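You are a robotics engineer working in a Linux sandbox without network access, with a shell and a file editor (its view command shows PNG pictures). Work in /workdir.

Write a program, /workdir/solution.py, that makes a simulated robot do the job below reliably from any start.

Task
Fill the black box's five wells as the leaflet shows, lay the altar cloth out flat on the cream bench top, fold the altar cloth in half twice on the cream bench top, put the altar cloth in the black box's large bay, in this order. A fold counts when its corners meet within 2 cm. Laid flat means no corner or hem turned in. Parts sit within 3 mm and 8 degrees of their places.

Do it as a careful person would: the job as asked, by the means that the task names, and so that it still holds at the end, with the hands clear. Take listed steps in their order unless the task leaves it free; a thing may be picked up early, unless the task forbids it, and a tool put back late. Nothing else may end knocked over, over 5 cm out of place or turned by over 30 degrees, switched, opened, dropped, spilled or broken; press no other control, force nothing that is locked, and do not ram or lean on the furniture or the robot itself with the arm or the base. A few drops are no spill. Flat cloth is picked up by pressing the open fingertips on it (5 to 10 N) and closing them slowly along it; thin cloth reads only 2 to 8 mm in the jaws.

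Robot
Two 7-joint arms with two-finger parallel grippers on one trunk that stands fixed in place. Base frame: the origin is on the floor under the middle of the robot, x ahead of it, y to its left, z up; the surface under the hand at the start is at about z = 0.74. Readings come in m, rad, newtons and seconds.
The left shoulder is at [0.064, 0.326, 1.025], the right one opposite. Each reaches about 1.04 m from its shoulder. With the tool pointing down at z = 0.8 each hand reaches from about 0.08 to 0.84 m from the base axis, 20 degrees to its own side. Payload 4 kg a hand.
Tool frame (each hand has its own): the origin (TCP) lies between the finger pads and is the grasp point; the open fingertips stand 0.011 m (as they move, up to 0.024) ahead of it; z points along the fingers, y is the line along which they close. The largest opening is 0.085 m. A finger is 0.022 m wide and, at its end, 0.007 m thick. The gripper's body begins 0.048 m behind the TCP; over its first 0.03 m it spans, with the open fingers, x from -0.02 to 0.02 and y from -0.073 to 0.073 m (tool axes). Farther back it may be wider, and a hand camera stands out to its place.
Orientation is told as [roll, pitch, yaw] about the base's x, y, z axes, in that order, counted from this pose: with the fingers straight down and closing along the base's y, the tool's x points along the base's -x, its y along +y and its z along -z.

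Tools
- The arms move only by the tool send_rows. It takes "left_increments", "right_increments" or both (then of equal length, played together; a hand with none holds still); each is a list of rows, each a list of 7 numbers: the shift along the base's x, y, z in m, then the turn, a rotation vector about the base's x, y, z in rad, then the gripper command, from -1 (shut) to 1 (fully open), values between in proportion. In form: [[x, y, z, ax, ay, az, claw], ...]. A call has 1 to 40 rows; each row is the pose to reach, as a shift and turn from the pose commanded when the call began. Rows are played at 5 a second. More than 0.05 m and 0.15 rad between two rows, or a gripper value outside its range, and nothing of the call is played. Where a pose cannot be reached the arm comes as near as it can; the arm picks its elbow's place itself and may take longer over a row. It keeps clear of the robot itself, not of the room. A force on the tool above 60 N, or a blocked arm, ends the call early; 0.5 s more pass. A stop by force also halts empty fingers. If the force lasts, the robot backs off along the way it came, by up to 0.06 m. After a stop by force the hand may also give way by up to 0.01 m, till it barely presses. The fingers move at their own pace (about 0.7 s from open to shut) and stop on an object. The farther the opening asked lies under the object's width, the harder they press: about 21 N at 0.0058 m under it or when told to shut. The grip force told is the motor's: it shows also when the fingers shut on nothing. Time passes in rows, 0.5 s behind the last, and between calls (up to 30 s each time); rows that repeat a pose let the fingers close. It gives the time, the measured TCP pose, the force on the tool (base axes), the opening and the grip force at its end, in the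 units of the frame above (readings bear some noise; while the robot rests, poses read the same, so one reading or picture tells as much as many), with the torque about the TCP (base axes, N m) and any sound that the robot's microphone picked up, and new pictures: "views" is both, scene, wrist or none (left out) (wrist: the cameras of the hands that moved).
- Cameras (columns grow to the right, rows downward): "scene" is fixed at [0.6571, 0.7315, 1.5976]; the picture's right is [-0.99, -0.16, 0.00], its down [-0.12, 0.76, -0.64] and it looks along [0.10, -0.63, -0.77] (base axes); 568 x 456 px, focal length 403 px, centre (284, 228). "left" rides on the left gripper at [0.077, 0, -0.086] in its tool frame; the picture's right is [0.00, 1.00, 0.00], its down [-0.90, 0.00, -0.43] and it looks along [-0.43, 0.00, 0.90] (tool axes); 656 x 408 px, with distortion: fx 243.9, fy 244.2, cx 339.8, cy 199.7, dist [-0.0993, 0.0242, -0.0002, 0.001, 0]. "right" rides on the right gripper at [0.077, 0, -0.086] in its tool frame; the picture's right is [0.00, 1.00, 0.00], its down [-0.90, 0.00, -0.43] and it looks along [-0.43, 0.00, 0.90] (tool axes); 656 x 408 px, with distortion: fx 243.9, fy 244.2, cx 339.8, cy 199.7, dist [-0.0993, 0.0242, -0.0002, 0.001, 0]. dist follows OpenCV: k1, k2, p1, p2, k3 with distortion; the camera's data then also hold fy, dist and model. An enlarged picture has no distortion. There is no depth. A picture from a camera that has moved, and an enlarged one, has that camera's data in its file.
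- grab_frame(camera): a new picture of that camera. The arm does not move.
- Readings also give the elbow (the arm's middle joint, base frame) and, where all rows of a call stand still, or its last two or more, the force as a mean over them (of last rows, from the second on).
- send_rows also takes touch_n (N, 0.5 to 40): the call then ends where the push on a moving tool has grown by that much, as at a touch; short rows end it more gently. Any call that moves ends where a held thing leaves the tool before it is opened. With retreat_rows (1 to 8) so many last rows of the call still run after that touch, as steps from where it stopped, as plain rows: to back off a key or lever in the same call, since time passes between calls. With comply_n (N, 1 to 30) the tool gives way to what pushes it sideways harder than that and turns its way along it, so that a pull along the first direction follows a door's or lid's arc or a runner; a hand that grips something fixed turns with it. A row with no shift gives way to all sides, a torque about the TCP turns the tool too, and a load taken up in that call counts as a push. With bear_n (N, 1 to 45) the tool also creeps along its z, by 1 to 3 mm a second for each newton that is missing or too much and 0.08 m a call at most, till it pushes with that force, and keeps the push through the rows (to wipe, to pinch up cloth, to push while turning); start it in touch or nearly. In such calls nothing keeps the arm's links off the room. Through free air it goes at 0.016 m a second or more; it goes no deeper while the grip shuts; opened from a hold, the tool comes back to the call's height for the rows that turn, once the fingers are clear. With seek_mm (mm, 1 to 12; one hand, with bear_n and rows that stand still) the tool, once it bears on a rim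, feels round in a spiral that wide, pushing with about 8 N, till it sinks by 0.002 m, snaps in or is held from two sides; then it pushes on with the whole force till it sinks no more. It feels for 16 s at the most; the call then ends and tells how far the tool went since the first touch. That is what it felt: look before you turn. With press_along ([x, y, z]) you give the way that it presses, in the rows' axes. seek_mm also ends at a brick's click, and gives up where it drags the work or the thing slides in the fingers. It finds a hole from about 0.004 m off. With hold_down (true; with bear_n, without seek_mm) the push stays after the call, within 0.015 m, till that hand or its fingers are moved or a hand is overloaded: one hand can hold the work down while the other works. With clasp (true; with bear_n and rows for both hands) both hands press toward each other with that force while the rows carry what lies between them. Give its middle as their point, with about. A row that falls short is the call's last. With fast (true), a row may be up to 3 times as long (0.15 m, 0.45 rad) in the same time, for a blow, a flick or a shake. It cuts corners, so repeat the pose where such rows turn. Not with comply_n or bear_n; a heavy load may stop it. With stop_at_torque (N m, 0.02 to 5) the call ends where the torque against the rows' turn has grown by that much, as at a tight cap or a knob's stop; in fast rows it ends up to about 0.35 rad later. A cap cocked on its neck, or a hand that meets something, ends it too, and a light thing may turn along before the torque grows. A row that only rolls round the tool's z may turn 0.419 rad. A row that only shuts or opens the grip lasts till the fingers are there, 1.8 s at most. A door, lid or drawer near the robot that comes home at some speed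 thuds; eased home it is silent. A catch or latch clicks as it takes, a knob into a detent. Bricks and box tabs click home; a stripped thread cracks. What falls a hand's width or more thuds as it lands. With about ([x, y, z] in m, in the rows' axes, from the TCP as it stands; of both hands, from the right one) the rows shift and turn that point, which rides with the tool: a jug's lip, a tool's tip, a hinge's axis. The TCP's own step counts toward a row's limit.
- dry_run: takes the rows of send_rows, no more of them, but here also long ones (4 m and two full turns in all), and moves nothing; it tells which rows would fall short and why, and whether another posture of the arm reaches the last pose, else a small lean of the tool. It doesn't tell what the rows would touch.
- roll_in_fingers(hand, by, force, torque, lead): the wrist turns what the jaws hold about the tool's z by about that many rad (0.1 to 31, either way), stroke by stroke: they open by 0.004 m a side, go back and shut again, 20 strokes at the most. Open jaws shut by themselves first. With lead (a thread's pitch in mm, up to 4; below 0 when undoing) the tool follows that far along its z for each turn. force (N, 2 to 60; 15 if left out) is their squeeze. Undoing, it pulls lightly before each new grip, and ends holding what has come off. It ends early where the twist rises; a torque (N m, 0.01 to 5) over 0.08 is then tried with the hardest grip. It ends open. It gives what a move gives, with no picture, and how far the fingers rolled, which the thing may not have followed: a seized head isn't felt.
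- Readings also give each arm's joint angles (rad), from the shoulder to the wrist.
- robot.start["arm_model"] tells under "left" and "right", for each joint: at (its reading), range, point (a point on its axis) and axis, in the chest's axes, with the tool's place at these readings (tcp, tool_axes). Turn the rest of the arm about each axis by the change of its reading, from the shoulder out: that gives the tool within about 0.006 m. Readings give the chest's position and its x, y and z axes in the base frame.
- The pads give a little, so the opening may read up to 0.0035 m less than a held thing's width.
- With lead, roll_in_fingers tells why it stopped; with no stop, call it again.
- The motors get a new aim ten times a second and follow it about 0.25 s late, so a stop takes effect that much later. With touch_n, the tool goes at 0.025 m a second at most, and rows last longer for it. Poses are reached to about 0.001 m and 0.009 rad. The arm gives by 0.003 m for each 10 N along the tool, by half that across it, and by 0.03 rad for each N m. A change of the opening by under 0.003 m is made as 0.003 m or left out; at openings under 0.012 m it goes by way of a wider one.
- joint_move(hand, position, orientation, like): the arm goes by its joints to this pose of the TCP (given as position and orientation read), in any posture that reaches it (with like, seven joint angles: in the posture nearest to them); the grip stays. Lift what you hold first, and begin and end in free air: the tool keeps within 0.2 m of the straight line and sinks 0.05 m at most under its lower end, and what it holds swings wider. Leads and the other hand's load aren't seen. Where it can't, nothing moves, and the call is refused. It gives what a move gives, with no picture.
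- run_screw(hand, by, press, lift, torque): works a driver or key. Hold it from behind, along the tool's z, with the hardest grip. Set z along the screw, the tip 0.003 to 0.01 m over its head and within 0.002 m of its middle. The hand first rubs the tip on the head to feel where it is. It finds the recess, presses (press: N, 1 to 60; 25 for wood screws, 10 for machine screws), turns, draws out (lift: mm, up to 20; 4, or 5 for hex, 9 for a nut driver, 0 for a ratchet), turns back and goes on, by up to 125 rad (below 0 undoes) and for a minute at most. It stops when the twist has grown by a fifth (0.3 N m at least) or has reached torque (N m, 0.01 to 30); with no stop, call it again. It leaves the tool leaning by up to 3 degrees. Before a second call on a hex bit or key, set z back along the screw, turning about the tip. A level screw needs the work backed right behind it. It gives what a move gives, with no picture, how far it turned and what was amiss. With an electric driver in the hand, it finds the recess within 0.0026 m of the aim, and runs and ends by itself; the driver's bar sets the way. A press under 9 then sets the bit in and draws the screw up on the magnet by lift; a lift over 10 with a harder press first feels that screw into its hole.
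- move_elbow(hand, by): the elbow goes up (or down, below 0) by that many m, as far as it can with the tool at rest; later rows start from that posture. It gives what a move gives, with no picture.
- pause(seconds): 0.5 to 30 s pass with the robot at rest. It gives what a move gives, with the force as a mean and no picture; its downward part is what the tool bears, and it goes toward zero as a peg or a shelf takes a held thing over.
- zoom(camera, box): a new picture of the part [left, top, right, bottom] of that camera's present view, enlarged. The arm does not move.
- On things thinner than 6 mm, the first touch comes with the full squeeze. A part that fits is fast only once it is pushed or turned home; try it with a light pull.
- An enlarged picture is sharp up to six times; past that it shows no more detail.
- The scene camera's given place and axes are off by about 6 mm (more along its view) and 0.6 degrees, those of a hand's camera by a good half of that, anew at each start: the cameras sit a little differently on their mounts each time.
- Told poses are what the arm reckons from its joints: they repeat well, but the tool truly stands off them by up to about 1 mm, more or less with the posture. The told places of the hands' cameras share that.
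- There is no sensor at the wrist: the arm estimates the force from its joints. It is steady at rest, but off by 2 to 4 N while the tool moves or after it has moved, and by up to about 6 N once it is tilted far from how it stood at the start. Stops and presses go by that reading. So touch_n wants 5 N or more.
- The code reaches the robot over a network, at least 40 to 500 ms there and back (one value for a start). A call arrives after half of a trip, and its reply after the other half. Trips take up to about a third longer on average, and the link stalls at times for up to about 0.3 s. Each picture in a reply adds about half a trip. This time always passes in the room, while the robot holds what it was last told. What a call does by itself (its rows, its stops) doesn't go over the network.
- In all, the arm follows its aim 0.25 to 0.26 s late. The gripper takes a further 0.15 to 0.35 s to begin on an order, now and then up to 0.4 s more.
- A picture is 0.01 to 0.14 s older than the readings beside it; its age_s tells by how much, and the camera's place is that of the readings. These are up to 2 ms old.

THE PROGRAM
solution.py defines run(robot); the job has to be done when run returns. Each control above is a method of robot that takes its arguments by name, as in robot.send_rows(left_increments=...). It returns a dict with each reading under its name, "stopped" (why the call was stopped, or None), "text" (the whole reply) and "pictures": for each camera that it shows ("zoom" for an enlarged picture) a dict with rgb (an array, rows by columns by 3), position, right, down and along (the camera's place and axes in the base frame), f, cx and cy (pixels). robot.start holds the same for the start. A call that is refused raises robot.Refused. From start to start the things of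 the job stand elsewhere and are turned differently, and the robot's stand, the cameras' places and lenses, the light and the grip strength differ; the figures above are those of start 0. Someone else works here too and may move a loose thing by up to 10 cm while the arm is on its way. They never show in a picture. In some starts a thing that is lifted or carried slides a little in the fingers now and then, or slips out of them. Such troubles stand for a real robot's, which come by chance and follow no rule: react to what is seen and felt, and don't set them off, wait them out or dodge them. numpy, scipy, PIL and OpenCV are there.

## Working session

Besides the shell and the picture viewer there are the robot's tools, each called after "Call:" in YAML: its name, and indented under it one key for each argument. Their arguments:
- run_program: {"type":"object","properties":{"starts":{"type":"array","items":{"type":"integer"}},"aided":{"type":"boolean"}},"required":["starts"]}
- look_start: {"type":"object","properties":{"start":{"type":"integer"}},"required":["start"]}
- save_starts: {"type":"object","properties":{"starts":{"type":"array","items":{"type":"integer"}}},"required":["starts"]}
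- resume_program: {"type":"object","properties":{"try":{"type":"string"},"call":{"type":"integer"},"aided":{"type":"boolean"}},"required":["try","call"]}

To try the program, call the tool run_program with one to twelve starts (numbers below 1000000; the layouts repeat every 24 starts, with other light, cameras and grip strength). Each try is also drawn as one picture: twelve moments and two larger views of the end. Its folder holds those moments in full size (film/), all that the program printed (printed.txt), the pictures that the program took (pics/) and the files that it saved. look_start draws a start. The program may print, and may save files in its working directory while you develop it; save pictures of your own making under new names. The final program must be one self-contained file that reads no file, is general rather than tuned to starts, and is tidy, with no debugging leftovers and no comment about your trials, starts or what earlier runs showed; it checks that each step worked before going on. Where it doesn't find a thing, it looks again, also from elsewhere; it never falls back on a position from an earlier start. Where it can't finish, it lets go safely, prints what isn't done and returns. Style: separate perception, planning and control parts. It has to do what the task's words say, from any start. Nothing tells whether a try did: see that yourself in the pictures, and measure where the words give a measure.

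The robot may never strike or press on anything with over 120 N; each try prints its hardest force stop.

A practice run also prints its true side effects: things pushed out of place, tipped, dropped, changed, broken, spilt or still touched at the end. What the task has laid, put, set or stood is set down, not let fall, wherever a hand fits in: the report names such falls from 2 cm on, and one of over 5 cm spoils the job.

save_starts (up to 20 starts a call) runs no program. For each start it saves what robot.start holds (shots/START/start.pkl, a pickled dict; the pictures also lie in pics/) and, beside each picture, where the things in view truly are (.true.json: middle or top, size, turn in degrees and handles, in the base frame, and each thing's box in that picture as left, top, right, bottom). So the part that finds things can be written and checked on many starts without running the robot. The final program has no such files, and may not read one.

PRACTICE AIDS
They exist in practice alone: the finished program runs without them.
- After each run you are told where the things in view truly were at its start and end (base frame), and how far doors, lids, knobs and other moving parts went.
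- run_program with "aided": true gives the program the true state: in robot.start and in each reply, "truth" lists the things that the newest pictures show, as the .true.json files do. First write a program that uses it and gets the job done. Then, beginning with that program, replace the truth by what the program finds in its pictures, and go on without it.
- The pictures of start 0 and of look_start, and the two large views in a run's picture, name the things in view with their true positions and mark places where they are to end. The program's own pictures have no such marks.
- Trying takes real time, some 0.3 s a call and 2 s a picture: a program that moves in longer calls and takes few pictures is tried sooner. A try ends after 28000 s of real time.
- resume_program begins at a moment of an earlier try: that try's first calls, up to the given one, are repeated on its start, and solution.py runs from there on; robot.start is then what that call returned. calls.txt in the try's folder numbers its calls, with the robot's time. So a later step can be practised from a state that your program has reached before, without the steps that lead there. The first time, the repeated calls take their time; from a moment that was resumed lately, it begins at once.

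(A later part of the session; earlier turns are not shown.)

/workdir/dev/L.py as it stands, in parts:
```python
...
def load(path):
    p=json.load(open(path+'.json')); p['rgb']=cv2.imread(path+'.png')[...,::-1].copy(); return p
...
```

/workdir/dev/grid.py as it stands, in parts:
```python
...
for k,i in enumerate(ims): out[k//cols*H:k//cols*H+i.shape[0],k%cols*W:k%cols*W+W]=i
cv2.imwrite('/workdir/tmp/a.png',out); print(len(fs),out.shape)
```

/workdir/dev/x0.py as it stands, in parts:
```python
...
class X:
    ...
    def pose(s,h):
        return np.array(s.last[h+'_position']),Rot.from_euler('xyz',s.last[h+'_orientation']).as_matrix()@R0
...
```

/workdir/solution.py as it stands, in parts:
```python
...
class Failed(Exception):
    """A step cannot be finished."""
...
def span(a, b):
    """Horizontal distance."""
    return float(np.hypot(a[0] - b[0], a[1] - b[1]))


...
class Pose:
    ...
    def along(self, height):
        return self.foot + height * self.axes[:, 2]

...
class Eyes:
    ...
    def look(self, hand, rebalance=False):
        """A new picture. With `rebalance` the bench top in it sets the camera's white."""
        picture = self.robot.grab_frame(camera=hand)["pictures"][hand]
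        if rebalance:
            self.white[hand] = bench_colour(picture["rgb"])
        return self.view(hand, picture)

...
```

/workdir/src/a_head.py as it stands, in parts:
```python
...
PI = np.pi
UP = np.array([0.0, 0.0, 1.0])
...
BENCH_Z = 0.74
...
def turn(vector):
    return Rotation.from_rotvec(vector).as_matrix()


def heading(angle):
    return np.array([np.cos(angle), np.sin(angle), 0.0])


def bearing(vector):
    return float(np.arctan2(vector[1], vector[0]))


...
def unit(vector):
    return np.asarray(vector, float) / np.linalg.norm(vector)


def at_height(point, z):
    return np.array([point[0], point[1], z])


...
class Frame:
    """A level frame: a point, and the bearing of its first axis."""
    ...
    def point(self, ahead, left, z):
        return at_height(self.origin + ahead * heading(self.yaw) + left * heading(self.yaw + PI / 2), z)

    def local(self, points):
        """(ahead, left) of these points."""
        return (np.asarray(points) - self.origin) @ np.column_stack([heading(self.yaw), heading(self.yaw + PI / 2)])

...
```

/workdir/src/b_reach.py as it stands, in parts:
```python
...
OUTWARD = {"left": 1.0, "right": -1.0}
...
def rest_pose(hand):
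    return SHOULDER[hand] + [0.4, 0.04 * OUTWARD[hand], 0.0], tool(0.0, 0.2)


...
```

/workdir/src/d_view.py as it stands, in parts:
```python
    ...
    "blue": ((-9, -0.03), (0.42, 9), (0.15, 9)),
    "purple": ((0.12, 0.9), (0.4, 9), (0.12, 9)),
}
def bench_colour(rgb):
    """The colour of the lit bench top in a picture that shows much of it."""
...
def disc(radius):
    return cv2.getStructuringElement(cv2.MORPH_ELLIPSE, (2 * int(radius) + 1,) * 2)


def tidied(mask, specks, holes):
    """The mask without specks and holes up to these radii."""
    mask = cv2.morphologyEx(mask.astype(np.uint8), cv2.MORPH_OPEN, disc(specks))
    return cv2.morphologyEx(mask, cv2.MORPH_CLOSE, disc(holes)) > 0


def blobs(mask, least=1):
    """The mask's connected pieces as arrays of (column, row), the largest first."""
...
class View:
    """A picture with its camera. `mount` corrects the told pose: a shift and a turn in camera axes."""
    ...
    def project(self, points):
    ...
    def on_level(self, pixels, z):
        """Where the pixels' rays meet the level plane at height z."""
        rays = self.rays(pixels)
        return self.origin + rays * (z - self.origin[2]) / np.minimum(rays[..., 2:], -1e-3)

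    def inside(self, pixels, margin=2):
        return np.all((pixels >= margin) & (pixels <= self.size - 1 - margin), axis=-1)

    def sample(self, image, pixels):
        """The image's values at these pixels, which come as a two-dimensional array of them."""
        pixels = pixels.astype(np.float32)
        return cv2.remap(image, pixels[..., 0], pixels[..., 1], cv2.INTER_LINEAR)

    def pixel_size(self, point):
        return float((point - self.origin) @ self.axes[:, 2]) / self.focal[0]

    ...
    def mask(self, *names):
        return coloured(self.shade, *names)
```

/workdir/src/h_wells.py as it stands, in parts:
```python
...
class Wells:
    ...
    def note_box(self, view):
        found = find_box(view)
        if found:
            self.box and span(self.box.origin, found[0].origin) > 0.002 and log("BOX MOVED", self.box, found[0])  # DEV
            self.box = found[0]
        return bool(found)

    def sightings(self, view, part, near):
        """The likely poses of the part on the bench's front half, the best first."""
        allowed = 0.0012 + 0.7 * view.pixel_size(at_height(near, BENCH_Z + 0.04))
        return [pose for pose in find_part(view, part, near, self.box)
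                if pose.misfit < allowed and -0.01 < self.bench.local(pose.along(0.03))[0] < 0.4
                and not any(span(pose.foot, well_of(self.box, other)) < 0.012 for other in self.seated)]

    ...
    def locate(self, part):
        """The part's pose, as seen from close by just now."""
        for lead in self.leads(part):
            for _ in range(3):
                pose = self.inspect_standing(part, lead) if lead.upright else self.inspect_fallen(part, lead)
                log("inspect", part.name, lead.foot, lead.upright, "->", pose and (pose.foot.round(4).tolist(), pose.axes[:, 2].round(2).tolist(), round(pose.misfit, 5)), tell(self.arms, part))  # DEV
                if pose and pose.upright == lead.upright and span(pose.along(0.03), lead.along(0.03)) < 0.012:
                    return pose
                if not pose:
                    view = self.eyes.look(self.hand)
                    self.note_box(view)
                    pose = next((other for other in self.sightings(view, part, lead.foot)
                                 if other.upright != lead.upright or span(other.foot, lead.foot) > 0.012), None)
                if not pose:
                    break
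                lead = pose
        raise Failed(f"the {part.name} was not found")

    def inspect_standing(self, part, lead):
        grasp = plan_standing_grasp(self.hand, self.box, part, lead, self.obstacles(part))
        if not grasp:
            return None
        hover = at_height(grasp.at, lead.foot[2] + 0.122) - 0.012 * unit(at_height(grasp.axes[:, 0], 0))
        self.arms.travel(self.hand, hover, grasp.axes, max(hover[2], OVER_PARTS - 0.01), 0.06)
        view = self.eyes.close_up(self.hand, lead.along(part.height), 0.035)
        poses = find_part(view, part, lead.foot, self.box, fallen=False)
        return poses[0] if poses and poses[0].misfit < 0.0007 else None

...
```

```bash
cd /workdir; cut -c1-210 runs/041_start4/printed.txt | grep -v "grip\|SEATED" | head -75
```

```text
[119.8] Frame(origin=array([0.54, 0.  , 0.  ]), yaw=np.float64(0.0))
[132.5] calib 3 [0.0003, 0.0045, -0.0071, 0.0021, -0.0058, -0.0049] 0.0001
[132.5] noted {'moon': ([0.729, -0.294], np.True_, 0.0013), 'ince': ([0.604, -0.253], np.False_, 0.0006), 'rose': ([0.659, -0.148], np.False_, 0.0006), 'jade': ([0.626, -0.03], np.False_, 0.0006), 'voti': ([0.6
[142.0] inspect votive candle [0.6165, 0.0801, 0.756] False -> ([0.6149, 0.0226, 0.7577], [0.06, 1.0, -0.0], 0.00059) TRUE [0.616, 0.052, 0.756] tilt 90 yaw -4.0 z [0.733, 0.779]
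[147.7] take [0.0001, 0.0004, 0.0005] room 0.065
[149.1] put on bench False [0.6295, -0.5396, 0.7657] [-0.0018, 0.0041, -1.0]
[156.7] touch [-0.0008, 0.0007, 0.0015] [-0.681, 1.115, -0.742, 1.185, 0.742, 1.107, -0.798] TRUE [0.629, -0.539, 0.756] tilt 90 yaw -131.0 z [0.733, 0.779]
[168.1] inspect votive candle [0.6063, -0.5199, 0.7561] False -> ([0.6079, -0.5201, 0.7586], [0.77, -0.64, -0.02], 0.00061) TRUE [0.63, -0.539, 0.756] tilt 90 yaw -130.0 z [0.734, 0.778]
[173.8] take [0.0002, -0.0003, -0.0006] room 0.0525
[175.7] put on bench True [0.6216, -0.5329, 0.7823] [0.7314, -0.6206, -0.2826]
[183.5] touch [-0.0004, -0.0004, 0.0017] [0.705, 1.569, 1.004, 2.152, -0.387, -0.778, -1.197] TRUE [0.632, -0.542, 0.769] tilt 1 yaw 177.0 z [0.74, 0.798]
[195.5] inspect votive candle [0.6294, -0.5403, 0.7399] True -> ([0.632, -0.5419, 0.74], [0.0, 0.0, 1.0], 5e-05) TRUE [0.632, -0.541, 0.769] tilt 0 yaw 177.0 z [0.74, 0.798]
[199.9] take [0.0, 0.0001, 0.0] room 0.0582
[212.7] insert 0 -0.0 [-1.4, -1.0, 1.6] TRUE [0.83, -0.432, 0.781] tilt 0 yaw 177.0 z [0.752, 0.81]
[217.3] inspect moon oil bottle [0.729, -0.2938, 0.745] True -> None TRUE [0.752, -0.31, 0.757] tilt 90 yaw -144.0 z [0.742, 0.773]
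[219.8] inspect moon oil bottle [0.7578, -0.3185, 0.745] True -> None TRUE [0.752, -0.31, 0.757] tilt 90 yaw -144.0 z [0.742, 0.773]
[222.3] inspect moon oil bottle [0.741, -0.2949, 0.745] True -> None TRUE [0.752, -0.31, 0.757] tilt 90 yaw -144.0 z [0.742, 0.773]
[225.4] noted {'ince': ([0.603, -0.253], np.False_, 0.0006), 'rose': ([0.659, -0.148], np.False_, 0.0006), 'jade': ([0.624, -0.029], np.False_, 0.0008), 'moon': ([0.728, -0.293], np.True_, 0.0012)}
[228.9] inspect moon oil bottle [0.7284, -0.2927, 0.745] True -> None TRUE [0.752, -0.31, 0.757] tilt 90 yaw -144.0 z [0.742, 0.773]
[231.4] inspect moon oil bottle [0.7581, -0.3183, 0.745] True -> None TRUE [0.752, -0.31, 0.757] tilt 90 yaw -144.0 z [0.742, 0.773]
[233.7] inspect moon oil bottle [0.7409, -0.2948, 0.745] True -> None TRUE [0.752, -0.31, 0.757] tilt 90 yaw -144.0 z [0.742, 0.773]
[236.1] inspect moon oil bottle [0.7486, -0.3215, 0.745] True -> None TRUE [0.752, -0.31, 0.757] tilt 90 yaw -144.0 z [0.742, 0.773]
[238.5] inspect moon oil bottle [0.7397, -0.2955, 0.745] True -> None TRUE [0.752, -0.31, 0.757] tilt 90 yaw -144.0 z [0.742, 0.773]
[241.0] inspect moon oil bottle [0.7591, -0.3192, 0.745] True -> None TRUE [0.752, -0.31, 0.757] tilt 90 yaw -144.0 z [0.742, 0.773]
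[244.7] noted {'ince': ([0.604, -0.254], np.False_, 0.0004), 'rose': ([0.66, -0.15], np.False_, 0.0008), 'jade': ([0.626, -0.03], np.False_, 0.0006), 'moon': ([0.729, -0.275], np.True_, 0.0017)}
[248.2] inspect moon oil bottle [0.7289, -0.2746, 0.745] True -> None TRUE [0.752, -0.31, 0.757] tilt 90 yaw -144.0 z [0.742, 0.773]
[250.7] inspect moon oil bottle [0.7582, -0.316, 0.745] True -> None TRUE [0.752, -0.31, 0.757] tilt 90 yaw -144.0 z [0.742, 0.773]
[253.8] inspect moon oil bottle [0.7409, -0.2947, 0.745] True -> None TRUE [0.752, -0.31, 0.757] tilt 90 yaw -144.0 z [0.742, 0.773]
[257.4] noted {'ince': ([0.6, -0.188], np.False_, 0.0003), 'rose': ([0.659, -0.148], np.False_, 0.0006), 'jade': ([0.625, -0.029], np.False_, 0.0005), 'moon': ([0.747, -0.344], np.True_, 0.0012)}
[262.0] inspect moon oil bottle [0.7466, -0.3439, 0.745] True -> None TRUE [0.752, -0.31, 0.757] tilt 90 yaw -144.0 z [0.742, 0.773]
[265.0] inspect moon oil bottle [0.7596, -0.3255, 0.745] True -> None TRUE [0.752, -0.31, 0.757] tilt 90 yaw -144.0 z [0.742, 0.773]
[267.5] inspect moon oil bottle [0.7415, -0.2952, 0.745] True -> None TRUE [0.752, -0.31, 0.757] tilt 90 yaw -144.0 z [0.742, 0.773]
[269.8] inspect moon oil bottle [0.7242, -0.3127, 0.745] True -> None TRUE [0.752, -0.31, 0.757] tilt 90 yaw -144.0 z [0.742, 0.773]
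[272.1] inspect moon oil bottle [0.7571, -0.3208, 0.745] True -> None TRUE [0.752, -0.31, 0.757] tilt 90 yaw -144.0 z [0.742, 0.773]
[274.6] inspect moon oil bottle [0.7407, -0.2955, 0.745] True -> None TRUE [0.752, -0.31, 0.757] tilt 90 yaw -144.0 z [0.742, 0.773]
[278.7] stop None ['right hand out of reach, approached as far as the arm can: row 11 (row 11: the arm would meet the other arm; short by 0.014 m and 0.0 rad)']
[278.7] noted {'ince': ([0.604, -0.253], np.False_, 0.0004), 'rose': ([0.661, -0.151], np.False_, 0.0009), 'jade': ([0.627, -0.029], np.False_, 0.0005), 'moon': ([0.731, -0.252], np.True_, 0.0021)}
[282.8] inspect moon oil bottle [0.7312, -0.2517, 0.745] True -> None TRUE [0.752, -0.31, 0.757] tilt 90 yaw -144.0 z [0.742, 0.773]
[286.9] noted {'ince': ([0.604, -0.253], np.False_, 0.0006), 'rose': ([0.659, -0.149], np.False_, 0.0007), 'jade': ([0.626, -0.029], np.False_, 0.0007), 'moon': ([0.74, -0.322], np.True_, 0.0014)}
[290.1] inspect moon oil bottle [0.7396, -0.3224, 0.745] True -> None TRUE [0.752, -0.31, 0.757] tilt 90 yaw -144.0 z [0.742, 0.773]
[292.9] inspect moon oil bottle [0.7585, -0.3225, 0.745] True -> None TRUE [0.752, -0.31, 0.757] tilt 90 yaw -144.0 z [0.742, 0.773]
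[296.8] noted {'ince': ([0.604, -0.253], np.False_, 0.0006), 'rose': ([0.66, -0.149], np.False_, 0.0007), 'jade': ([0.627, -0.029], np.False_, 0.0007), 'moon': ([0.732, -0.281], np.False_, 0.0008)}
[304.4] inspect moon oil bottle [0.7317, -0.281, 0.758] False -> ([0.7288, -0.2798, 0.7593], [0.6, -0.8, -0.01], 0.00072) TRUE [0.752, -0.31, 0.757] tilt 90 yaw -144.0 z [0.742, 0.773]
[310.6] take [-0.0002, -0.001, 0.0001] room 0.0422
[312.1] put on bench False [0.6877, -0.5492, 0.7654] [-0.0019, 0.0005, -1.0]
[318.2] touch [0.0008, -0.0006, 0.0021] [-0.19, 1.143, 0.419, 0.878, -0.412, 1.189, -1.295] TRUE [0.689, -0.549, 0.753] tilt 90 yaw 165.0 z [0.737, 0.768]
[332.9] inspect moon oil bottle [0.6984, -0.5116, 0.7532] False -> ([0.6988, -0.5111, 0.7557], [-0.26, -0.96, 0.05], 0.00135) TRUE [0.689, -0.549, 0.753] tilt 90 yaw 165.0 z [0.737, 0.768]
[340.2] take [0.0007, 0.0004, 0.0007] room 0.0816
[341.6] put on bench True [0.675, -0.5404, 0.7904] [0.8767, 0.0244, -0.4803]
[350.2] touch [0.0002, -0.0003, 0.0009] [-1.098, 1.243, -0.803, 1.951, 0.243, -0.604, 0.833] TRUE [0.696, -0.54, 0.78] tilt 3 yaw -77.0 z [0.74, 0.819]
[360.5] inspect moon oil bottle [0.6904, -0.5403, 0.74] True -> ([0.6942, -0.5407, 0.74], [0.0, 0.0, 1.0], 6e-05) TRUE [0.694, -0.541, 0.779] tilt 0 yaw -77.0 z [0.74, 0.818]
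[365.2] take [-0.0003, 0.0001, -0.0008] room 0.0477
[376.9] insert 0 0.0 [-2.1, 0.1, 1.0] TRUE [0.788, -0.43, 0.791] tilt 0 yaw -77.0 z [0.752, 0.83]
[386.9] inspect rose salt jar [0.6604, -0.1487, 0.755] False -> ([0.6604, -0.1487, 0.7563], [0.96, 0.29, 0.01], 0.0005) TRUE [0.69, -0.139, 0.755] tilt 90 yaw -73.0 z [0.734, 0.776]
[392.0] take [0.0002, -0.0007, 0.0003] room 0.0075
[394.0] put on bench False [0.6904, -0.0909, 0.7657] [0.0033, 0.0048, -1.0]
[401.4] touch [0.0, -0.0003, 0.0015] [0.429, 1.147, 0.208, 0.827, -0.208, 1.18, -1.396] TRUE [0.691, -0.091, 0.755] tilt 90 yaw -155.0 z [0.734, 0.776]
[417.8] inspect rose salt jar [0.6773, -0.0631, 0.7547] False -> ([0.6798, -0.0621, 0.756], [0.42, -0.91, -0.01], 0.00043) TRUE [0.692, -0.09, 0.755] tilt 90 yaw -155.0 z [0.735, 0.775]
[424.5] take [-0.0005, 0.0003, -0.0009] room 0.0166
[426.4] put on bench True [0.6777, -0.0903, 0.7901] [0.9071, 0.0156, -0.4205]
[434.6] touch [-0.0003, -0.0006, 0.0007] [1.225, 1.326, 0.941, 1.97, -0.18, -0.623, -1.026] TRUE [0.691, -0.09, 0.771] tilt 0 yaw -60.0 z [0.74, 0.802]
[446.4] inspect rose salt jar [0.6897, -0.0905, 0.74] True -> ([0.691, -0.0907, 0.74], [0.0, 0.0, 1.0], 4e-05) TRUE [0.69, -0.09, 0.771] tilt 0 yaw -60.0 z [0.74, 0.802]
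[450.6] take [0.0001, -0.0001, 0.0002] room 0.0505
[460.7] insert 0 -0.0001 [-1.8, 0.1, 1.8] TRUE [0.746, -0.428, 0.783] tilt 0 yaw -60.0 z [0.752, 0.814]
[472.4] inspect jade point [0.6267, -0.0294, 0.752] False -> ([0.6262, -0.0294, 0.7522], [-0.59, -0.81, 0.02], 0.0003) TRUE [0.605, -0.058, 0.752] tilt 90 yaw 144.0 z [0.734, 0.77]
[477.4] take [0.0003, -0.0005, -0.0012] room 0.0771
[479.5] put on bench False [0.6355, -0.0035, 0.7639] [-0.001, -0.0053, -1.0]
[486.7] touch [0.0, 0.0005, 0.0007] [0.253, 1.248, -0.817, 0.874, 0.81, 1.274, 1.691] TRUE [0.635, -0.002, 0.752] tilt 90 yaw -123.0 z [0.734, 0.77]
[503.2] inspect jade point [0.6048, 0.0168, 0.7515] False -> ([0.6058, 0.0158, 0.752], [0.84, -0.54, 0.02], 0.00036) TRUE [0.635, -0.002, 0.752] tilt 90 yaw -123.0 z [0.734, 0.77]
[509.2] take [-0.001, -0.0007, -0.0008] room 0.1041
[511.3] put on bench True [0.6167, -0.0024, 0.7861] [0.97, 0.1723, -0.1712]
[519.3] touch [0.0005, -0.0002, 0.0022] [1.618, 1.773, 1.157, 1.988, -0.461, -0.634, -1.33] TRUE [0.631, 0.0, 0.776] tilt 1 yaw -110.0 z [0.74, 0.813]
[531.3] inspect jade point [0.6305, -0.0003, 0.74] True -> ([0.6312, -0.0008, 0.74], [0.0, 0.0, 1.0], 6e-05) TRUE [0.63, 0.0, 0.776] tilt 0 yaw -110.0 z [0.74, 0.812]
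[536.1] take [0.0002, 0.0005, 0.0005] room 0.1078
[546.5] insert 0 0.0165 [-2.9, 0.5, 0.5] TRUE [0.706, -0.426, 0.805] tilt 0 yaw -123.0 z [0.769, 0.841]
```

```bash
cd /workdir; python3 - <<'EOF'
p='/workdir/src/h_wells.py'; s=open(p).read()
i=s.index('                if not pose:\n                    view = self.eyes.look'); j=s.index('        raise Failed(f"the {part.name} was not found")')
s=s[:i]+'''                lead = pose or self.second_guess(part, lead)
                if not lead:
                    break
'''+s[j:]
s=s.replace('''    def inspect_standing(''','''    def second_guess(self, part, lead):
        """Where else the part may be, by a new picture: at the same place the other way up, or elsewhere."""
        view = self.eyes.look(self.hand)
        self.note_box(view)
        poses = [pose for pose in self.sightings(view, part, lead.foot, allowed=0.004)
                 if pose.upright != lead.upright and span(pose.along(0.03), lead.along(0.03)) < 0.05]
        poses += [pose for pose in self.sightings(view, part, lead.foot) if span(pose.foot, lead.foot) > 0.012]
        return min(poses, key=lambda pose: pose.misfit - 0.001 * (pose.upright != lead.upright), default=None)

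    def inspect_standing(''')
s=s.replace("def sightings(self, view, part, near):","def sightings(self, view, part, near, allowed=0.0012):").replace("        allowed = 0.0012 + 0.7","        allowed += 0.7")
open(p,'w').write(s)
p='/workdir/src/b_reach.py'; s=open(p).read()
s=s.replace("[0.4, 0.04 * OUTWARD[hand], 0.0]","[0.38, 0.1 * OUTWARD[hand], 0.0]")
open(p,'w').write(s)
EOF
for r in 023 032; do sed -n '/^def run/,$p' runs/${r}_start9/solution.py; cat runs/${r}_start9/printed.txt | cut -c1-220; done; for r in 024 025 026 027 028; do echo == $r;  cat runs/${r}_start9/printed.txt | cut -c1-200|grep -v "^#"; done
```

```text
def run(robot):
    x=X(robot); x.last=robot.pause(seconds=0.5); c=show(x,'start')
    d=unit(c[0]+c[3]-c[1]-c[2]); e=np.array([-d[1],d[0],0]); a=ang(d)   # e points left
    RL=tool(a+PI/2,LEAN,a-PI/2); RR=tool(a-PI/2,LEAN,a+PI/2)
    x.go(left=[([0.62,0.32,0.86],RL)],right=[([0.66,0.0,0.86],RR)],say=False)
    for h,R,ij,s in (('left',RL,(0,1),-1),('right',RR,(3,2),1)):
        for _ in range(3):
            c,_o=corners(x); m=c[ij[0]]+unit(c[ij[1]]-c[ij[0]])*0.157
            if pin(x,h,m+s*e*(K-tipoff(LEAN)),R,W): break
            x.go(**{h:[(x.pose(h)[0]+[0,0,0.015],None,G(W))]},say=False)
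        c=show(x); print(rel(x,h,ij[0],d,e),rel(x,h,ij[1],d,e))
    pl,pr=x.pose('left')[0],x.pose('right')[0]; span=np.linalg.norm((pl-pr)[:2]); print('span',span)
    m=(pl+pr)/2; m[2]=0.765+0.17
    x.go(left=[(m+e*span/2,RL)],right=[(m-e*span/2,RR)],v=0.02,views='wrist',say=False); c=show(x,'up')
    print(rel(x,'left',0,d,e),rel(x,'left',1,d,e));print(rel(x,'right',3,d,e),rel(x,'right',2,d,e))
    d=np.array([1.,0,0]); e=np.array([0,1.,0]); RL=tool(PI/2,LEAN,-PI/2); RR=tool(-PI/2,LEAN,PI/2)
    m=np.array([0.735,0.06,0.935])
    x.go(left=[(m+e*span/2,RL,None,8)],right=[(m-e*span/2,RR,None,8)],say=False)
    t=m-d*0.18; t[2]=ZE
    P=laypath(m,t)
    x.go(left=[(p+e*span/2,None,None,1) for p in P],right=[(p-e*span/2,None,None,1) for p in P],views='wrist',say=False); c=show(x,'down')
    x.go(**{h:[(None,None,G(0.03),1),(None,None,None,2)] for h in('left','right')},say=False); show(x,'opened')
    x.go(**{h:[(x.pose(h)[0]+[0,0,0.06],)] for h in('left','right')},say=False); c=show(x,'released'); print(gaps(c))
    x.go(left=[([0.5,0.35,0.95],None,1)],right=[([0.62,0.0,0.90],tool(PI),G(0.04))],say=False); x.pic('right')
    c,_o=corners(x); e=unit(c[0]+c[1]-c[2]-c[3]); d=np.array([e[1],-e[0],0]); a=ang(d)
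    m=c.mean(0)-d*0.075; R=tool(PI+a,LEAN,a)
    pin(x,'right',m-d*tipoff(LEAN),R,W); c=show(x,'pinched'); x.pic('right')
    m=x.pose('right')[0]; m[2]=0.94
    x.go(right=[(m,tool(PI+a))],v=0.02,views='both',say=False); c=show(x,'up'); print(gaps(c))
    t=m-e*0.18; t[2]=ZE
    x.go(right=[(p,None,None,1) for p in laypath(m,t)],views='wrist',say=False); c=show(x,'down')
    x.go(right=[(None,None,G(0.03),1),(None,None,None,2),(t+[0,0,0.12],)],say=False); c=show(x,'released'); print(gaps(c))
    x.go(right=[(t+e*0.08+[0,0,0.12],None,1)],say=False,views='both')
W=0.04;K=0.025;LEAN=0.35;ZE=0.772
start open 0.98 (0.786 0.351 0.743) (0.493 0.294 0.741) (0.538 -0.012 0.746) (0.843 0.039 0.741) sides [0.298 0.309 0.309 0.317]
  !! 5 None {'left': np.float64(0.008)} []
pin left 0.0028 9.2
 open 0.91 (0.756 0.364 0.742) (0.518 0.308 0.741) (0.537 -0.004 0.747) (0.845 0.059 0.741) sides [0.245 0.313 0.314 0.318]
left corner-tcp d 0.130 e 0.050 z -0.026 left corner-tcp d -0.114 e 0.037 z -0.027
  !! 9 None {'right': np.float64(0.008)} []
pin right 0.0024 11.1
 open 0.87 (0.757 0.362 0.741) (0.513 0.302 0.741) (0.560 -0.008 0.747) (0.829 0.053 0.741) sides [0.251 0.314 0.276 0.317]
right corner-tcp d 0.140 e -0.031 z -0.027 right corner-tcp d -0.136 e -0.043 z -0.021
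span 0.23823083343681606
up open 0.13 (0.649 0.337 0.784) (0.646 0.324 0.787) (0.689 0.018 0.769) (0.693 0.024 0.767) sides [0.014 0.31  0.007 0.317]
left corner-tcp d 0.016 e 0.043 z -0.151 left corner-tcp d 0.011 e 0.031 z -0.148
right corner-tcp d 0.005 e -0.034 z -0.166 right corner-tcp d -0.000 e -0.039 z -0.164
down open 0.47 (0.690 0.222 0.745) (0.685 0.216 0.743) (0.691 -0.101 0.741) (0.694 -0.095 0.742) sides [0.008 0.317 0.007 0.317]
opened open 0.48 (0.690 0.222 0.745) (0.685 0.215 0.744) (0.691 -0.101 0.741) (0.694 -0.095 0.743) sides [0.009 0.316 0.007 0.317]
released open 0.5 (0.690 0.222 0.745) (0.685 0.215 0.744) (0.691 -0.101 0.741) (0.694 -0.095 0.743) sides [0.009 0.316 0.007 0.317]
gaps 01:0.009 23:0.007
  !! 20 None {'right': np.float64(0.008)} []
pin right 0.002 23.3
pinched open 0.44 (0.697 0.197 0.744) (0.683 0.211 0.751) (0.689 -0.096 0.741) (0.695 -0.080 0.742) sides [0.021 0.307 0.017 0.277]
up open 0.22 (0.672 0.024 0.772) (0.610 0.176 0.751) (0.581 -0.048 0.741) (0.633 0.012 0.763) sides [0.165 0.226 0.082 0.042]
gaps 03:0.042 23:0.082
down open 0.25 (0.694 0.014 0.759) (0.543 0.091 0.757) (0.593 -0.080 0.741) (0.624 -0.010 0.742) sides [0.17  0.179 0.077 0.076]
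released open 0.27 (0.694 0.021 0.763) (0.534 0.088 0.757) (0.593 -0.080 0.741) (0.623 -0.010 0.742) sides [0.174 0.179 0.076 0.08 ]
gaps 03:0.080 23:0.076
def run(robot):
    x=X(robot); x.last=robot.pause(seconds=0.5); c=show(x,'start'); x.say(['left','right'])
    d=np.array([1.,0,0]); e=np.array([0,1.,0])
    pa,pb=x.pose('right')[0],x.pose('left')[0]; span=np.linalg.norm(pa-pb); RA=x.pose('right')[1]; RB=x.pose('left')[1]
    RO=rot(d*0.3); RA=RO@RA; RB=RO@RB
    def both(P,**k):
        x.go(right=[(q-d*span/2,RA,None,n) for q,n in P],left=[(q+d*span/2,RB,None,n) for q,n in P],say=False,**k); c=show(x,'  '); print('    ',gaps(c))
    X0=0.62
    both([(np.array([X0,0.27,0.935]),8),(np.array([X0,0.27,0.908]),3)])
    both([(np.array([X0,0.15,0.875]),6)],views='wrist')
    both([(np.array([X0,-0.02,0.775]),10)],views='wrist')
    x.go(**{h:[(None,None,G(0.03),1),(None,None,None,2),(x.pose(h)[0]+[0,-0.02,0.08],)] for h in('left','right')},say=False); c=show(x,'released'); print(gaps(c))
    x.go(left=[([0.65,0.06,0.89],tool(PI),1)],right=[([0.5,-0.15,0.92],)],say=False); x.pic('left')
start open 0.11 (0.706 0.084 0.780) (0.704 0.076 0.775) (0.714 0.067 0.770) (0.708 0.032 0.785) sides [0.01  0.014 0.039 0.052]
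#0 t=253.9 stop: None | l p[0.6676, 0.0598, 0.9341] o[0.014, -0.083, -3.122] F[-0.6, -0.2, 0.7] op0.0032 ff36 | r p[0.5666, 0.0547, 0.9234] o[-0.002, 0.499, -3.124] F[-1.5, -0.6, -0.2] op0.0036 ff9
   open 0.12 (0.700 0.294 0.757) (0.694 0.294 0.750) (0.710 0.280 0.743) (0.695 0.246 0.753) sides [0.009 0.022 0.038 0.048]
     gaps 01:0.009 02:0.022 03:0.048 12:0.022 13:0.048 23:0.038
   open 0.15 (0.708 0.215 0.748) (0.704 0.221 0.746) (0.710 0.217 0.743) (0.707 0.171 0.741) sides [0.007 0.008 0.046 0.045]
     gaps 01:0.007 02:0.006 03:0.045 12:0.008 13:0.050 23:0.046
  !! 3 None {'left': np.float64(0.088), 'right': np.float64(0.078)} ['left hand out of reach, approached as far as the arm can: row 6 (row 6: joint 4 at its end (1 is at the shoulder); short by 0.009 m and 0.0 rad)']
   open 0.22 (0.708 0.170 0.749) (0.703 0.177 0.749) (0.709 0.176 0.744) (0.714 0.142 0.741) sides [0.009 0.008 0.034 0.03 ]
     gaps 01:0.009 02:0.008 03:0.030 12:0.008 13:0.038 23:0.034
  !! 4 None {'left': np.float64(0.072), 'right': np.float64(0.055)} ['left hand out of reach, approached as far as the arm can: row 4 (row 4: joint 4 at its end (1 is at the shoulder); short by 0.016 m and 0.0 rad)']
released open 0.28 (0.708 0.172 0.749) (0.703 0.179 0.749) (0.709 0.177 0.744) (0.714 0.143 0.741) sides [0.009 0.008 0.034 0.031]
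gaps 01:0.009 02:0.007 03:0.031 12:0.008 13:0.038 23:0.034
== 024
start open 0.5 (0.690 0.222 0.745) (0.685 0.215 0.744) (0.691 -0.101 0.741) (0.694 -0.095 0.743) sides [0.009 0.316 0.007 0.317]
pin left 0.0032 36.7
pinched open 0.48 (0.676 0.217 0.746) (0.677 0.212 0.744) (0.674 -0.097 0.741) (0.678 -0.093 0.742) sides [0.005 0.309 0.006 0.31 ]
up0.05 open 0.45 (0.665 0.208 0.746) (0.667 0.203 0.745) (0.662 -0.093 0.741) (0.667 -0.089 0.742) sides [0.005 0.296 0.006 0.297]
gaps 01:0.005 23:0.006 0.0032
up0.10 open 0.33 (0.649 0.184 0.746) (0.653 0.179 0.745) (0.637 -0.070 0.741) (0.642 -0.066 0.742) sides [0.006 0.25  0.006 0.25 ]
gaps 01:0.006 23:0.006 0.0032
== 025
start open 0.33 (0.649 0.184 0.746) (0.653 0.179 0.745) (0.637 -0.070 0.741) (0.642 -0.066 0.742) sides [0.006 0.25  0.006 0.25 ]
up0.15 open 0.16 (0.631 0.119 0.746) (0.636 0.115 0.744) (0.619 -0.013 0.741) (0.625 -0.012 0.741) sides [0.007 0.129 0.006 0.131]
gaps 01:0.007 23:0.006 0.0032
up0.21 open 0.11 (0.612 0.068 0.760) (0.598 0.068 0.759) (0.593 0.054 0.755) (0.608 0.045 0.760) sides [0.014 0.015 0.018 0.023]
gaps 01:0.014 02:0.024 03:0.023 12:0.015 13:0.025 23:0.018 0.0032
down open 0.25 (0.607 0.080 0.741) (0.590 0.091 0.741) (0.584 0.055 0.741) (0.611 0.056 0.741) sides [0.02  0.036 0.027 0.024]
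gaps 01:0.020 02:0.034 03:0.024 12:0.036 13:0.041 23:0.027
released open 0.26 (0.607 0.080 0.741) (0.590 0.091 0.741) (0.584 0.054 0.741) (0.611 0.055 0.741) sides [0.02  0.037 0.027 0.025]
gaps 01:0.020 02:0.035 03:0.025 12:0.037 13:0.042 23:0.027
== 026
start open 0.33 (0.649 0.184 0.746) (0.653 0.179 0.745) (0.637 -0.070 0.741) (0.642 -0.066 0.742) sides [0.006 0.25  0.006 0.25 ]
up open 0.12 (0.643 0.053 0.760) (0.640 0.052 0.749) (0.641 0.032 0.745) (0.663 0.022 0.766) sides [0.011 0.02  0.032 0.037]
gaps 01:0.011 02:0.026 03:0.037 12:0.020 13:0.041 23:0.032 0.0032
f0.25 open 0.14 (0.646 0.095 0.741) (0.630 0.091 0.741) (0.649 0.052 0.741) (0.676 0.080 0.741) sides [0.016 0.043 0.039 0.034]
gaps 01:0.016 02:0.043 03:0.034 12:0.043 13:0.047 23:0.039
f0.50 open 0.17 (0.643 0.099 0.741) (0.635 0.099 0.741) (0.652 0.063 0.741) (0.684 0.093 0.741) sides [0.008 0.04  0.044 0.041]
gaps 01:0.008 02:0.037 03:0.041 12:0.040 13:0.049 23:0.044
f0.75 open 0.22 (0.635 0.126 0.741) (0.628 0.128 0.741) (0.641 0.094 0.741) (0.676 0.117 0.741) sides [0.007 0.036 0.042 0.042]
gaps 01:0.007 02:0.033 03:0.042 12:0.036 13:0.049 23:0.042
f1.00 open 0.24 (0.632 0.186 0.741) (0.626 0.182 0.741) (0.643 0.164 0.755) (0.675 0.185 0.741) sides [0.007 0.028 0.041 0.043]
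gaps 01:0.007 02:0.028 03:0.043 12:0.028 13:0.049 23:0.041
released open 0.25 (0.631 0.184 0.741) (0.626 0.182 0.741) (0.642 0.162 0.755) (0.674 0.182 0.741) sides [0.005 0.029 0.04  0.043]
gaps 01:0.005 02:0.028 03:0.043 12:0.029 13:0.048 23:0.040
== 027
start open 0.5 (0.690 0.222 0.745) (0.685 0.215 0.744) (0.691 -0.101 0.741) (0.694 -0.095 0.743) sides [0.009 0.316 0.007 0.317]
pin right 0.0028 6.2
pinched open 0.45 (0.673 0.213 0.747) (0.675 0.209 0.745) (0.662 -0.098 0.741) (0.665 -0.092 0.742) sides [0.005 0.307 0.007 0.305]
up open 0.34 (0.655 0.191 0.744) (0.658 0.188 0.744) (0.586 -0.086 0.741) (0.591 -0.082 0.743) sides [0.004 0.283 0.007 0.28 ]
gaps 01:0.004 23:0.007 0.0024
ridge [0.5743574  0.05808571 0.84478619] [0.67183431 0.07472606 0.73601877]
  !! 9 None {'left': np.float64(0.016)} []
  !! 11 None {'left': np.float64(0.01)} []
B open 0.3 (0.678 0.154 0.745) (0.680 0.151 0.744) (0.584 -0.085 0.741) (0.591 -0.082 0.742) sides [0.004 0.255 0.008 0.252]
gaps 01:0.004 23:0.008
span 0.12579860889532926 slope 0.8329431235983761
  !! 13 None {'left': np.float64(0.024), 'right': np.float64(0.001)} []
hang open 0.13 (0.708 0.065 0.804) (0.705 0.038 0.803) (0.610 0.013 0.741) (0.622 0.023 0.747) sides [0.027 0.116 0.017 0.111]
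gaps 01:0.027 23:0.017
down open 0.3 (0.711 0.184 0.741) (0.693 0.159 0.741) (0.641 0.082 0.741) (0.645 0.094 0.743) sides [0.031 0.093 0.013 0.112]
gaps 01:0.031 12:0.093 13:0.081 23:0.013
released open 0.32 (0.710 0.183 0.741) (0.694 0.159 0.741) (0.641 0.080 0.741) (0.645 0.091 0.743) sides [0.029 0.095 0.012 0.113]
gaps 01:0.029 12:0.095 13:0.084 23:0.012
== 028
start open 0.5 (0.690 0.222 0.745) (0.685 0.215 0.744) (0.691 -0.101 0.741) (0.694 -0.095 0.743) sides [0.009 0.316 0.007 0.317]
pin left 0.0032 36.3
B pinched open 0.46 (0.713 0.194 0.746) (0.707 0.189 0.744) (0.716 -0.074 0.741) (0.719 -0.068 0.742) sides [0.008 0.263 0.007 0.262]
pin right 0.006 17.7
A pinched open 0.43 (0.711 0.194 0.746) (0.707 0.189 0.744) (0.701 -0.079 0.741) (0.702 -0.075 0.742) sides [0.007 0.268 0.004 0.269]
span 0.09733211186448176
  !! 14 None {'left': np.float64(0.001), 'right': np.float64(0.013)} []
hang open 0.11 (0.704 0.085 0.780) (0.703 0.078 0.775) (0.713 0.069 0.770) (0.709 0.043 0.785) sides [0.009 0.014 0.03  0.043]
gaps 01:0.009 02:0.021 03:0.043 12:0.014 13:0.037 23:0.030
down open 0.24 (0.697 0.175 0.741) (0.692 0.149 0.741) (0.705 0.145 0.741) (0.703 0.150 0.743) sides [0.026 0.014 0.006 0.026]
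gaps 01:0.026 02:0.031 03:0.026 12:0.014 13:0.011 23:0.006
released open 0.25 (0.698 0.174 0.741) (0.694 0.148 0.741) (0.708 0.142 0.741) (0.706 0.146 0.743) sides [0.026 0.015 0.005 0.029]
gaps 01:0.026 02:0.034 03:0.029 12:0.015 13:0.012 23:0.005
```

```bash
cd /workdir; python3 - <<'EOF'
p='/workdir/src/a_head.py'; s=open(p).read()
s=s.replace("    return Rotation.from_rotvec(vector).as_matrix()","    return cv2.Rodrigues(np.array(vector, float))[0]")
open(p,'w').write(s)
EOF
cat > src/e2_cloth.py <<'EOF'


# ======================================================================================
# Perception: the cloth
# ======================================================================================

CLOTH_SIDE = 0.316
OUTLINE_STEP = 0.002


@dataclass
class Corner:
    """A pointed place of the cloth's outline, the bearing of its bisector, and how much it looks like a true corner."""
    point: np.ndarray
    inward: float
    merit: float


@dataclass
class Outline:
    """The cloth's outline, counter-clockwise in even steps, and which of its points are no hidden stretch."""
    points: np.ndarray
    sure: np.ndarray

    @property
    def area(self):
        return cv2.contourArea(self.points[:, :2].astype(np.float32))

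    @property
    def middle(self):
        moments = cv2.moments(self.points[:, :2].astype(np.float32))
        return np.array([moments["m10"] / moments["m00"], moments["m01"] / moments["m00"], self.points[0, 2]])

    def chords(self, length):
        """From each point, the vectors to the points this far on and this far back."""
        count = round(length / OUTLINE_STEP)
        return np.roll(self.points, -count, 0) - self.points, np.roll(self.points, count, 0) - self.points

    def angles(self, length):
        on, back = self.chords(length)
        return (np.arctan2(back[:, 1], back[:, 0]) - np.arctan2(on[:, 1], on[:, 0])) % (2 * PI)

    def corners(self):
        """The pointed places, in their order round the outline."""
        fine, coarse, (on, back) = self.angles(0.01), self.angles(0.034), self.chords(0.034)
        sharpness, corners = fine + self.angles(0.02), []
        for index in np.flatnonzero((fine < 2.15) & (coarse < 2.2)):
            near = np.arange(index - 10, index + 11) % len(fine)
            if sharpness[index] == sharpness[near].min() and self.sure[near[4:-4]].mean() > 0.8:
                merit = 1 - 0.7 * abs(coarse[index] - PI / 2) - 1.5 * max(fine[index] - min(coarse[index], PI / 2) - 0.25, 0)
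                corners.append(Corner(self.points[index], bearing(unit(on[index]) + unit(back[index])), merit))
        return [corner for corner in corners if corner.merit > 0]

    def quad(self):
        """The corners of the four-sided figure that the outline is nearest to, counter-clockwise."""
        quad = np.c_[cv2.boxPoints(cv2.minAreaRect((self.points[:, :2] * 1000).astype(np.float32))) / 1000,
                     np.full(4, self.points[0, 2])]
        for reach in (0.03, 0.012):
            refined = []
            for before, corner, after in zip(np.roll(quad, 1, 0), quad, np.roll(quad, -1, 0)):
                normals, offsets = [], []
                for other in (before, after):
                    side = Frame(corner, bearing(other - corner))
                    along, off = side.local(self.points).T
                    used = self.sure & (along > 0.016) & (along < 0.085) & (np.abs(off) < reach)
                    slope, offset = np.polyfit(along[used], off[used], 1) if used.sum() > 12 else (0.0, 0.0)
                    normals.append(heading(side.yaw + PI / 2 + np.arctan(slope))[:2])
                    offsets.append(normals[-1] @ side.point(0, offset, 0)[:2])
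                refined.append(at_height(np.linalg.lstsq(np.array(normals), offsets, rcond=None)[0], corner[2]))
            quad = np.array(refined)
        return quad

    def departure(self, quad):
        """How far the outline strays from the four-sided figure at the worst."""
        figure = quad[:, :2].astype(np.float32)
        return max(abs(cv2.pointPolygonTest(figure, (float(x), float(y)), True)) for x, y, _ in self.points)


def sides_of(quad):
    return np.linalg.norm(np.roll(quad, -1, 0) - quad, axis=1)


def find_cloth(view, z=BENCH_Z + 0.002):
    """The outline of the purple cloth with its gold print, as it lies at this height; or None."""
    purple = tidied(view.mask("purple"), 1, 0)
    pieces = blobs(purple, 300)
    if not pieces:
        return None
    size = view.pixel_size(view.on_level(pieces[0].mean(0), z))
    hull = cv2.morphologyEx(purple.astype(np.uint8), cv2.MORPH_CLOSE, disc(0.02 / size)) > 0
    cloth = tidied(purple | (hull & view.mask("print", "dark")), 0, max(2, 0.004 / size))
    pixels = max(cv2.findContours(cloth.astype(np.uint8), cv2.RETR_EXTERNAL, cv2.CHAIN_APPROX_NONE)[0],
                 key=cv2.contourArea)[:, 0].astype(float)
    pixels = np.mean([np.roll(pixels, shift, 0) for shift in range(-1, 2)], 0)
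    points = view.on_level(pixels, z)
    if cv2.contourArea(points[:, :2].astype(np.float32), oriented=True) < 0:
        points = points[::-1]
    lengths = np.r_[0, np.cumsum(np.linalg.norm(np.diff(points, axis=0), axis=1))]
    marks = np.arange(0, lengths[-1], OUTLINE_STEP)
    outline = Outline(np.column_stack([np.interp(marks, lengths, column) for column in points.T]), None)
    if not 0.005 < outline.area < 0.13:
        return None
    on, back = outline.chords(0.006)
    beside = view.project(outline.points + np.cross(on - back, UP) * max(0.4, 4 * size / 0.012))
    outline.sure = view.inside(beside) & (view.sample(view.mask("ground").astype(np.float32), beside[None])[0] > 0.5)
    return outline


def lies_flat(outline):
    """Whether the outline is the cloth's whole square, with no corner or hem turned in."""
    quad = outline.quad()
    tips = np.linalg.norm(outline.points[:, None] - quad, axis=-1).min(0)
    return (outline.area > 0.94 * CLOTH_SIDE ** 2 and sides_of(quad).min() > 0.95 * CLOTH_SIDE
            and tips.max() < 0.008 and outline.departure(quad) < 0.009 and outline.sure.mean() > 0.85)
EOF
python3 - <<'EOF'
p='/workdir/src/d_view.py'; s=open(p).read()
s=s.replace('''    "dark":''','''    "ground": ((-0.09, 0.12), (-0.16, 0.14), (0.3, 9)),
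    "dark":''').replace('''    "purple":''','''    "print": ((0.1, 0.9), (-9, 9), (0.12, 9)),
    "purple":''')
open(p,'w').write(s)
EOF
cat > dev/m12.py <<'EOF'
import sys; sys.path.insert(0,'dev'); from L import *
g=src('a_head','d_view','e_kit','e2_cloth'); globals().update(g)
ims=[]
for pat in sys.argv[2:]:
  for f in sorted(glob.glob(pat+'.png')):
    p=load(f[:-4]); ref=p if 'zoom' not in f else load(sorted(glob.glob(os.path.dirname(f)+'/*_right.png'))[-1][:-4])
    v=View(p,white=bench_colour(ref['rgb'])); o=find_cloth(v); im=cv2.resize(p['rgb'][...,::-1],(656,408)).copy(); k=np.array([656,408])/v.size
    if o:
        for q,s in zip(v.project(o.points)*k,o.sure): cv2.circle(im,tuple(q.round().astype(int)),1,(0,255,0) if s else (0,0,255),-1)
        for c in o.corners():
            a,b=(v.project(np.array([c.point,c.point+0.035*heading(c.inward)]))*k).round().astype(int); cv2.line(im,tuple(a),tuple(b),(0,255,255),2); cv2.putText(im,'%.2f'%c.merit,tuple(a+[5,-5]),0,0.5,(255,0,0),2)
        q=o.quad(); print(f,'area %.2f'%(o.area/CLOTH_SIDE**2),'sides',sides_of(q).round(3),'dep %.4f'%o.departure(q),'sure %.2f'%o.sure.mean(),lies_flat(o),q[:,:2].round(3).tolist())
    cv2.putText(im,f.split('/')[1]+' '+os.path.basename(f)[:-4],(3,14),0,0.5,(0,0,255),1); ims.append(im)
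n=int(sys.argv[1])
while len(ims)%n: ims.append(ims[0]*0)
cv2.imwrite('tmp/a.png',np.vstack([np.hstack(ims[i:i+n]) for i in range(0,len(ims),n)]))
EOF
python3 dev/m12.py 3 'runs/004_start9/pics/002_zoom' 'runs/007_start9/pics/0[12][62]_left' 'runs/007_start9/pics/045_left' 'shots/[0-3]/pics/000_left' 'runs/039_start9/pics/172_left'
```

```text
runs/004_start9/pics/002_zoom.png area 0.26 sides [1.582 0.176 0.132 1.345] dep 0.1036 sure 0.82 False [[-0.215, 1.446], [0.756, 0.198], [0.721, 0.37], [0.589, 0.368]]
runs/007_start9/pics/016_left.png area 0.57 sides [0.254 0.359 0.289 0.356] dep 0.1314 sure 0.76 False [[0.362, 0.141], [0.542, -0.039], [0.816, 0.192], [0.611, 0.395]]
runs/007_start9/pics/022_left.png area 0.48 sides [0.295 0.28  0.293 0.267] dep 0.1294 sure 0.86 False [[0.415, 0.167], [0.642, -0.022], [0.82, 0.194], [0.587, 0.372]]
runs/007_start9/pics/045_left.png area 0.69 sides [0.296 0.293 0.301 0.298] dep 0.1178 sure 0.64 False [[0.482, 0.419], [0.572, 0.138], [0.853, 0.22], [0.767, 0.508]]
shots/0/pics/000_left.png area 0.32 sides [0.154 0.164 0.187 0.136] dep 0.0489 sure 0.91 False [[0.585, 0.472], [0.618, 0.321], [0.782, 0.327], [0.718, 0.503]]
shots/1/pics/000_left.png area 0.27 sides [0.112 0.228 0.179 0.206] dep 0.0713 sure 0.84 False [[0.64, 0.416], [0.618, 0.306], [0.844, 0.273], [0.843, 0.452]]
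shots/2/pics/000_left.png area 0.32 sides [0.131 0.197 0.132 0.188] dep 0.0508 sure 1.00 False [[0.64, 0.322], [0.635, 0.191], [0.831, 0.167], [0.827, 0.299]]
shots/3/pics/000_left.png area 0.23 sides [0.217 0.144 0.151 0.186] dep 0.0733 sure 0.83 False [[0.629, 0.419], [0.715, 0.22], [0.84, 0.291], [0.814, 0.44]]
runs/039_start9/pics/172_left.png area 0.24 sides [0.155 0.155 0.155 0.152] dep 0.0068 sure 0.94 False [[0.532, 0.323], [0.563, 0.171], [0.716, 0.199], [0.682, 0.35]]
```

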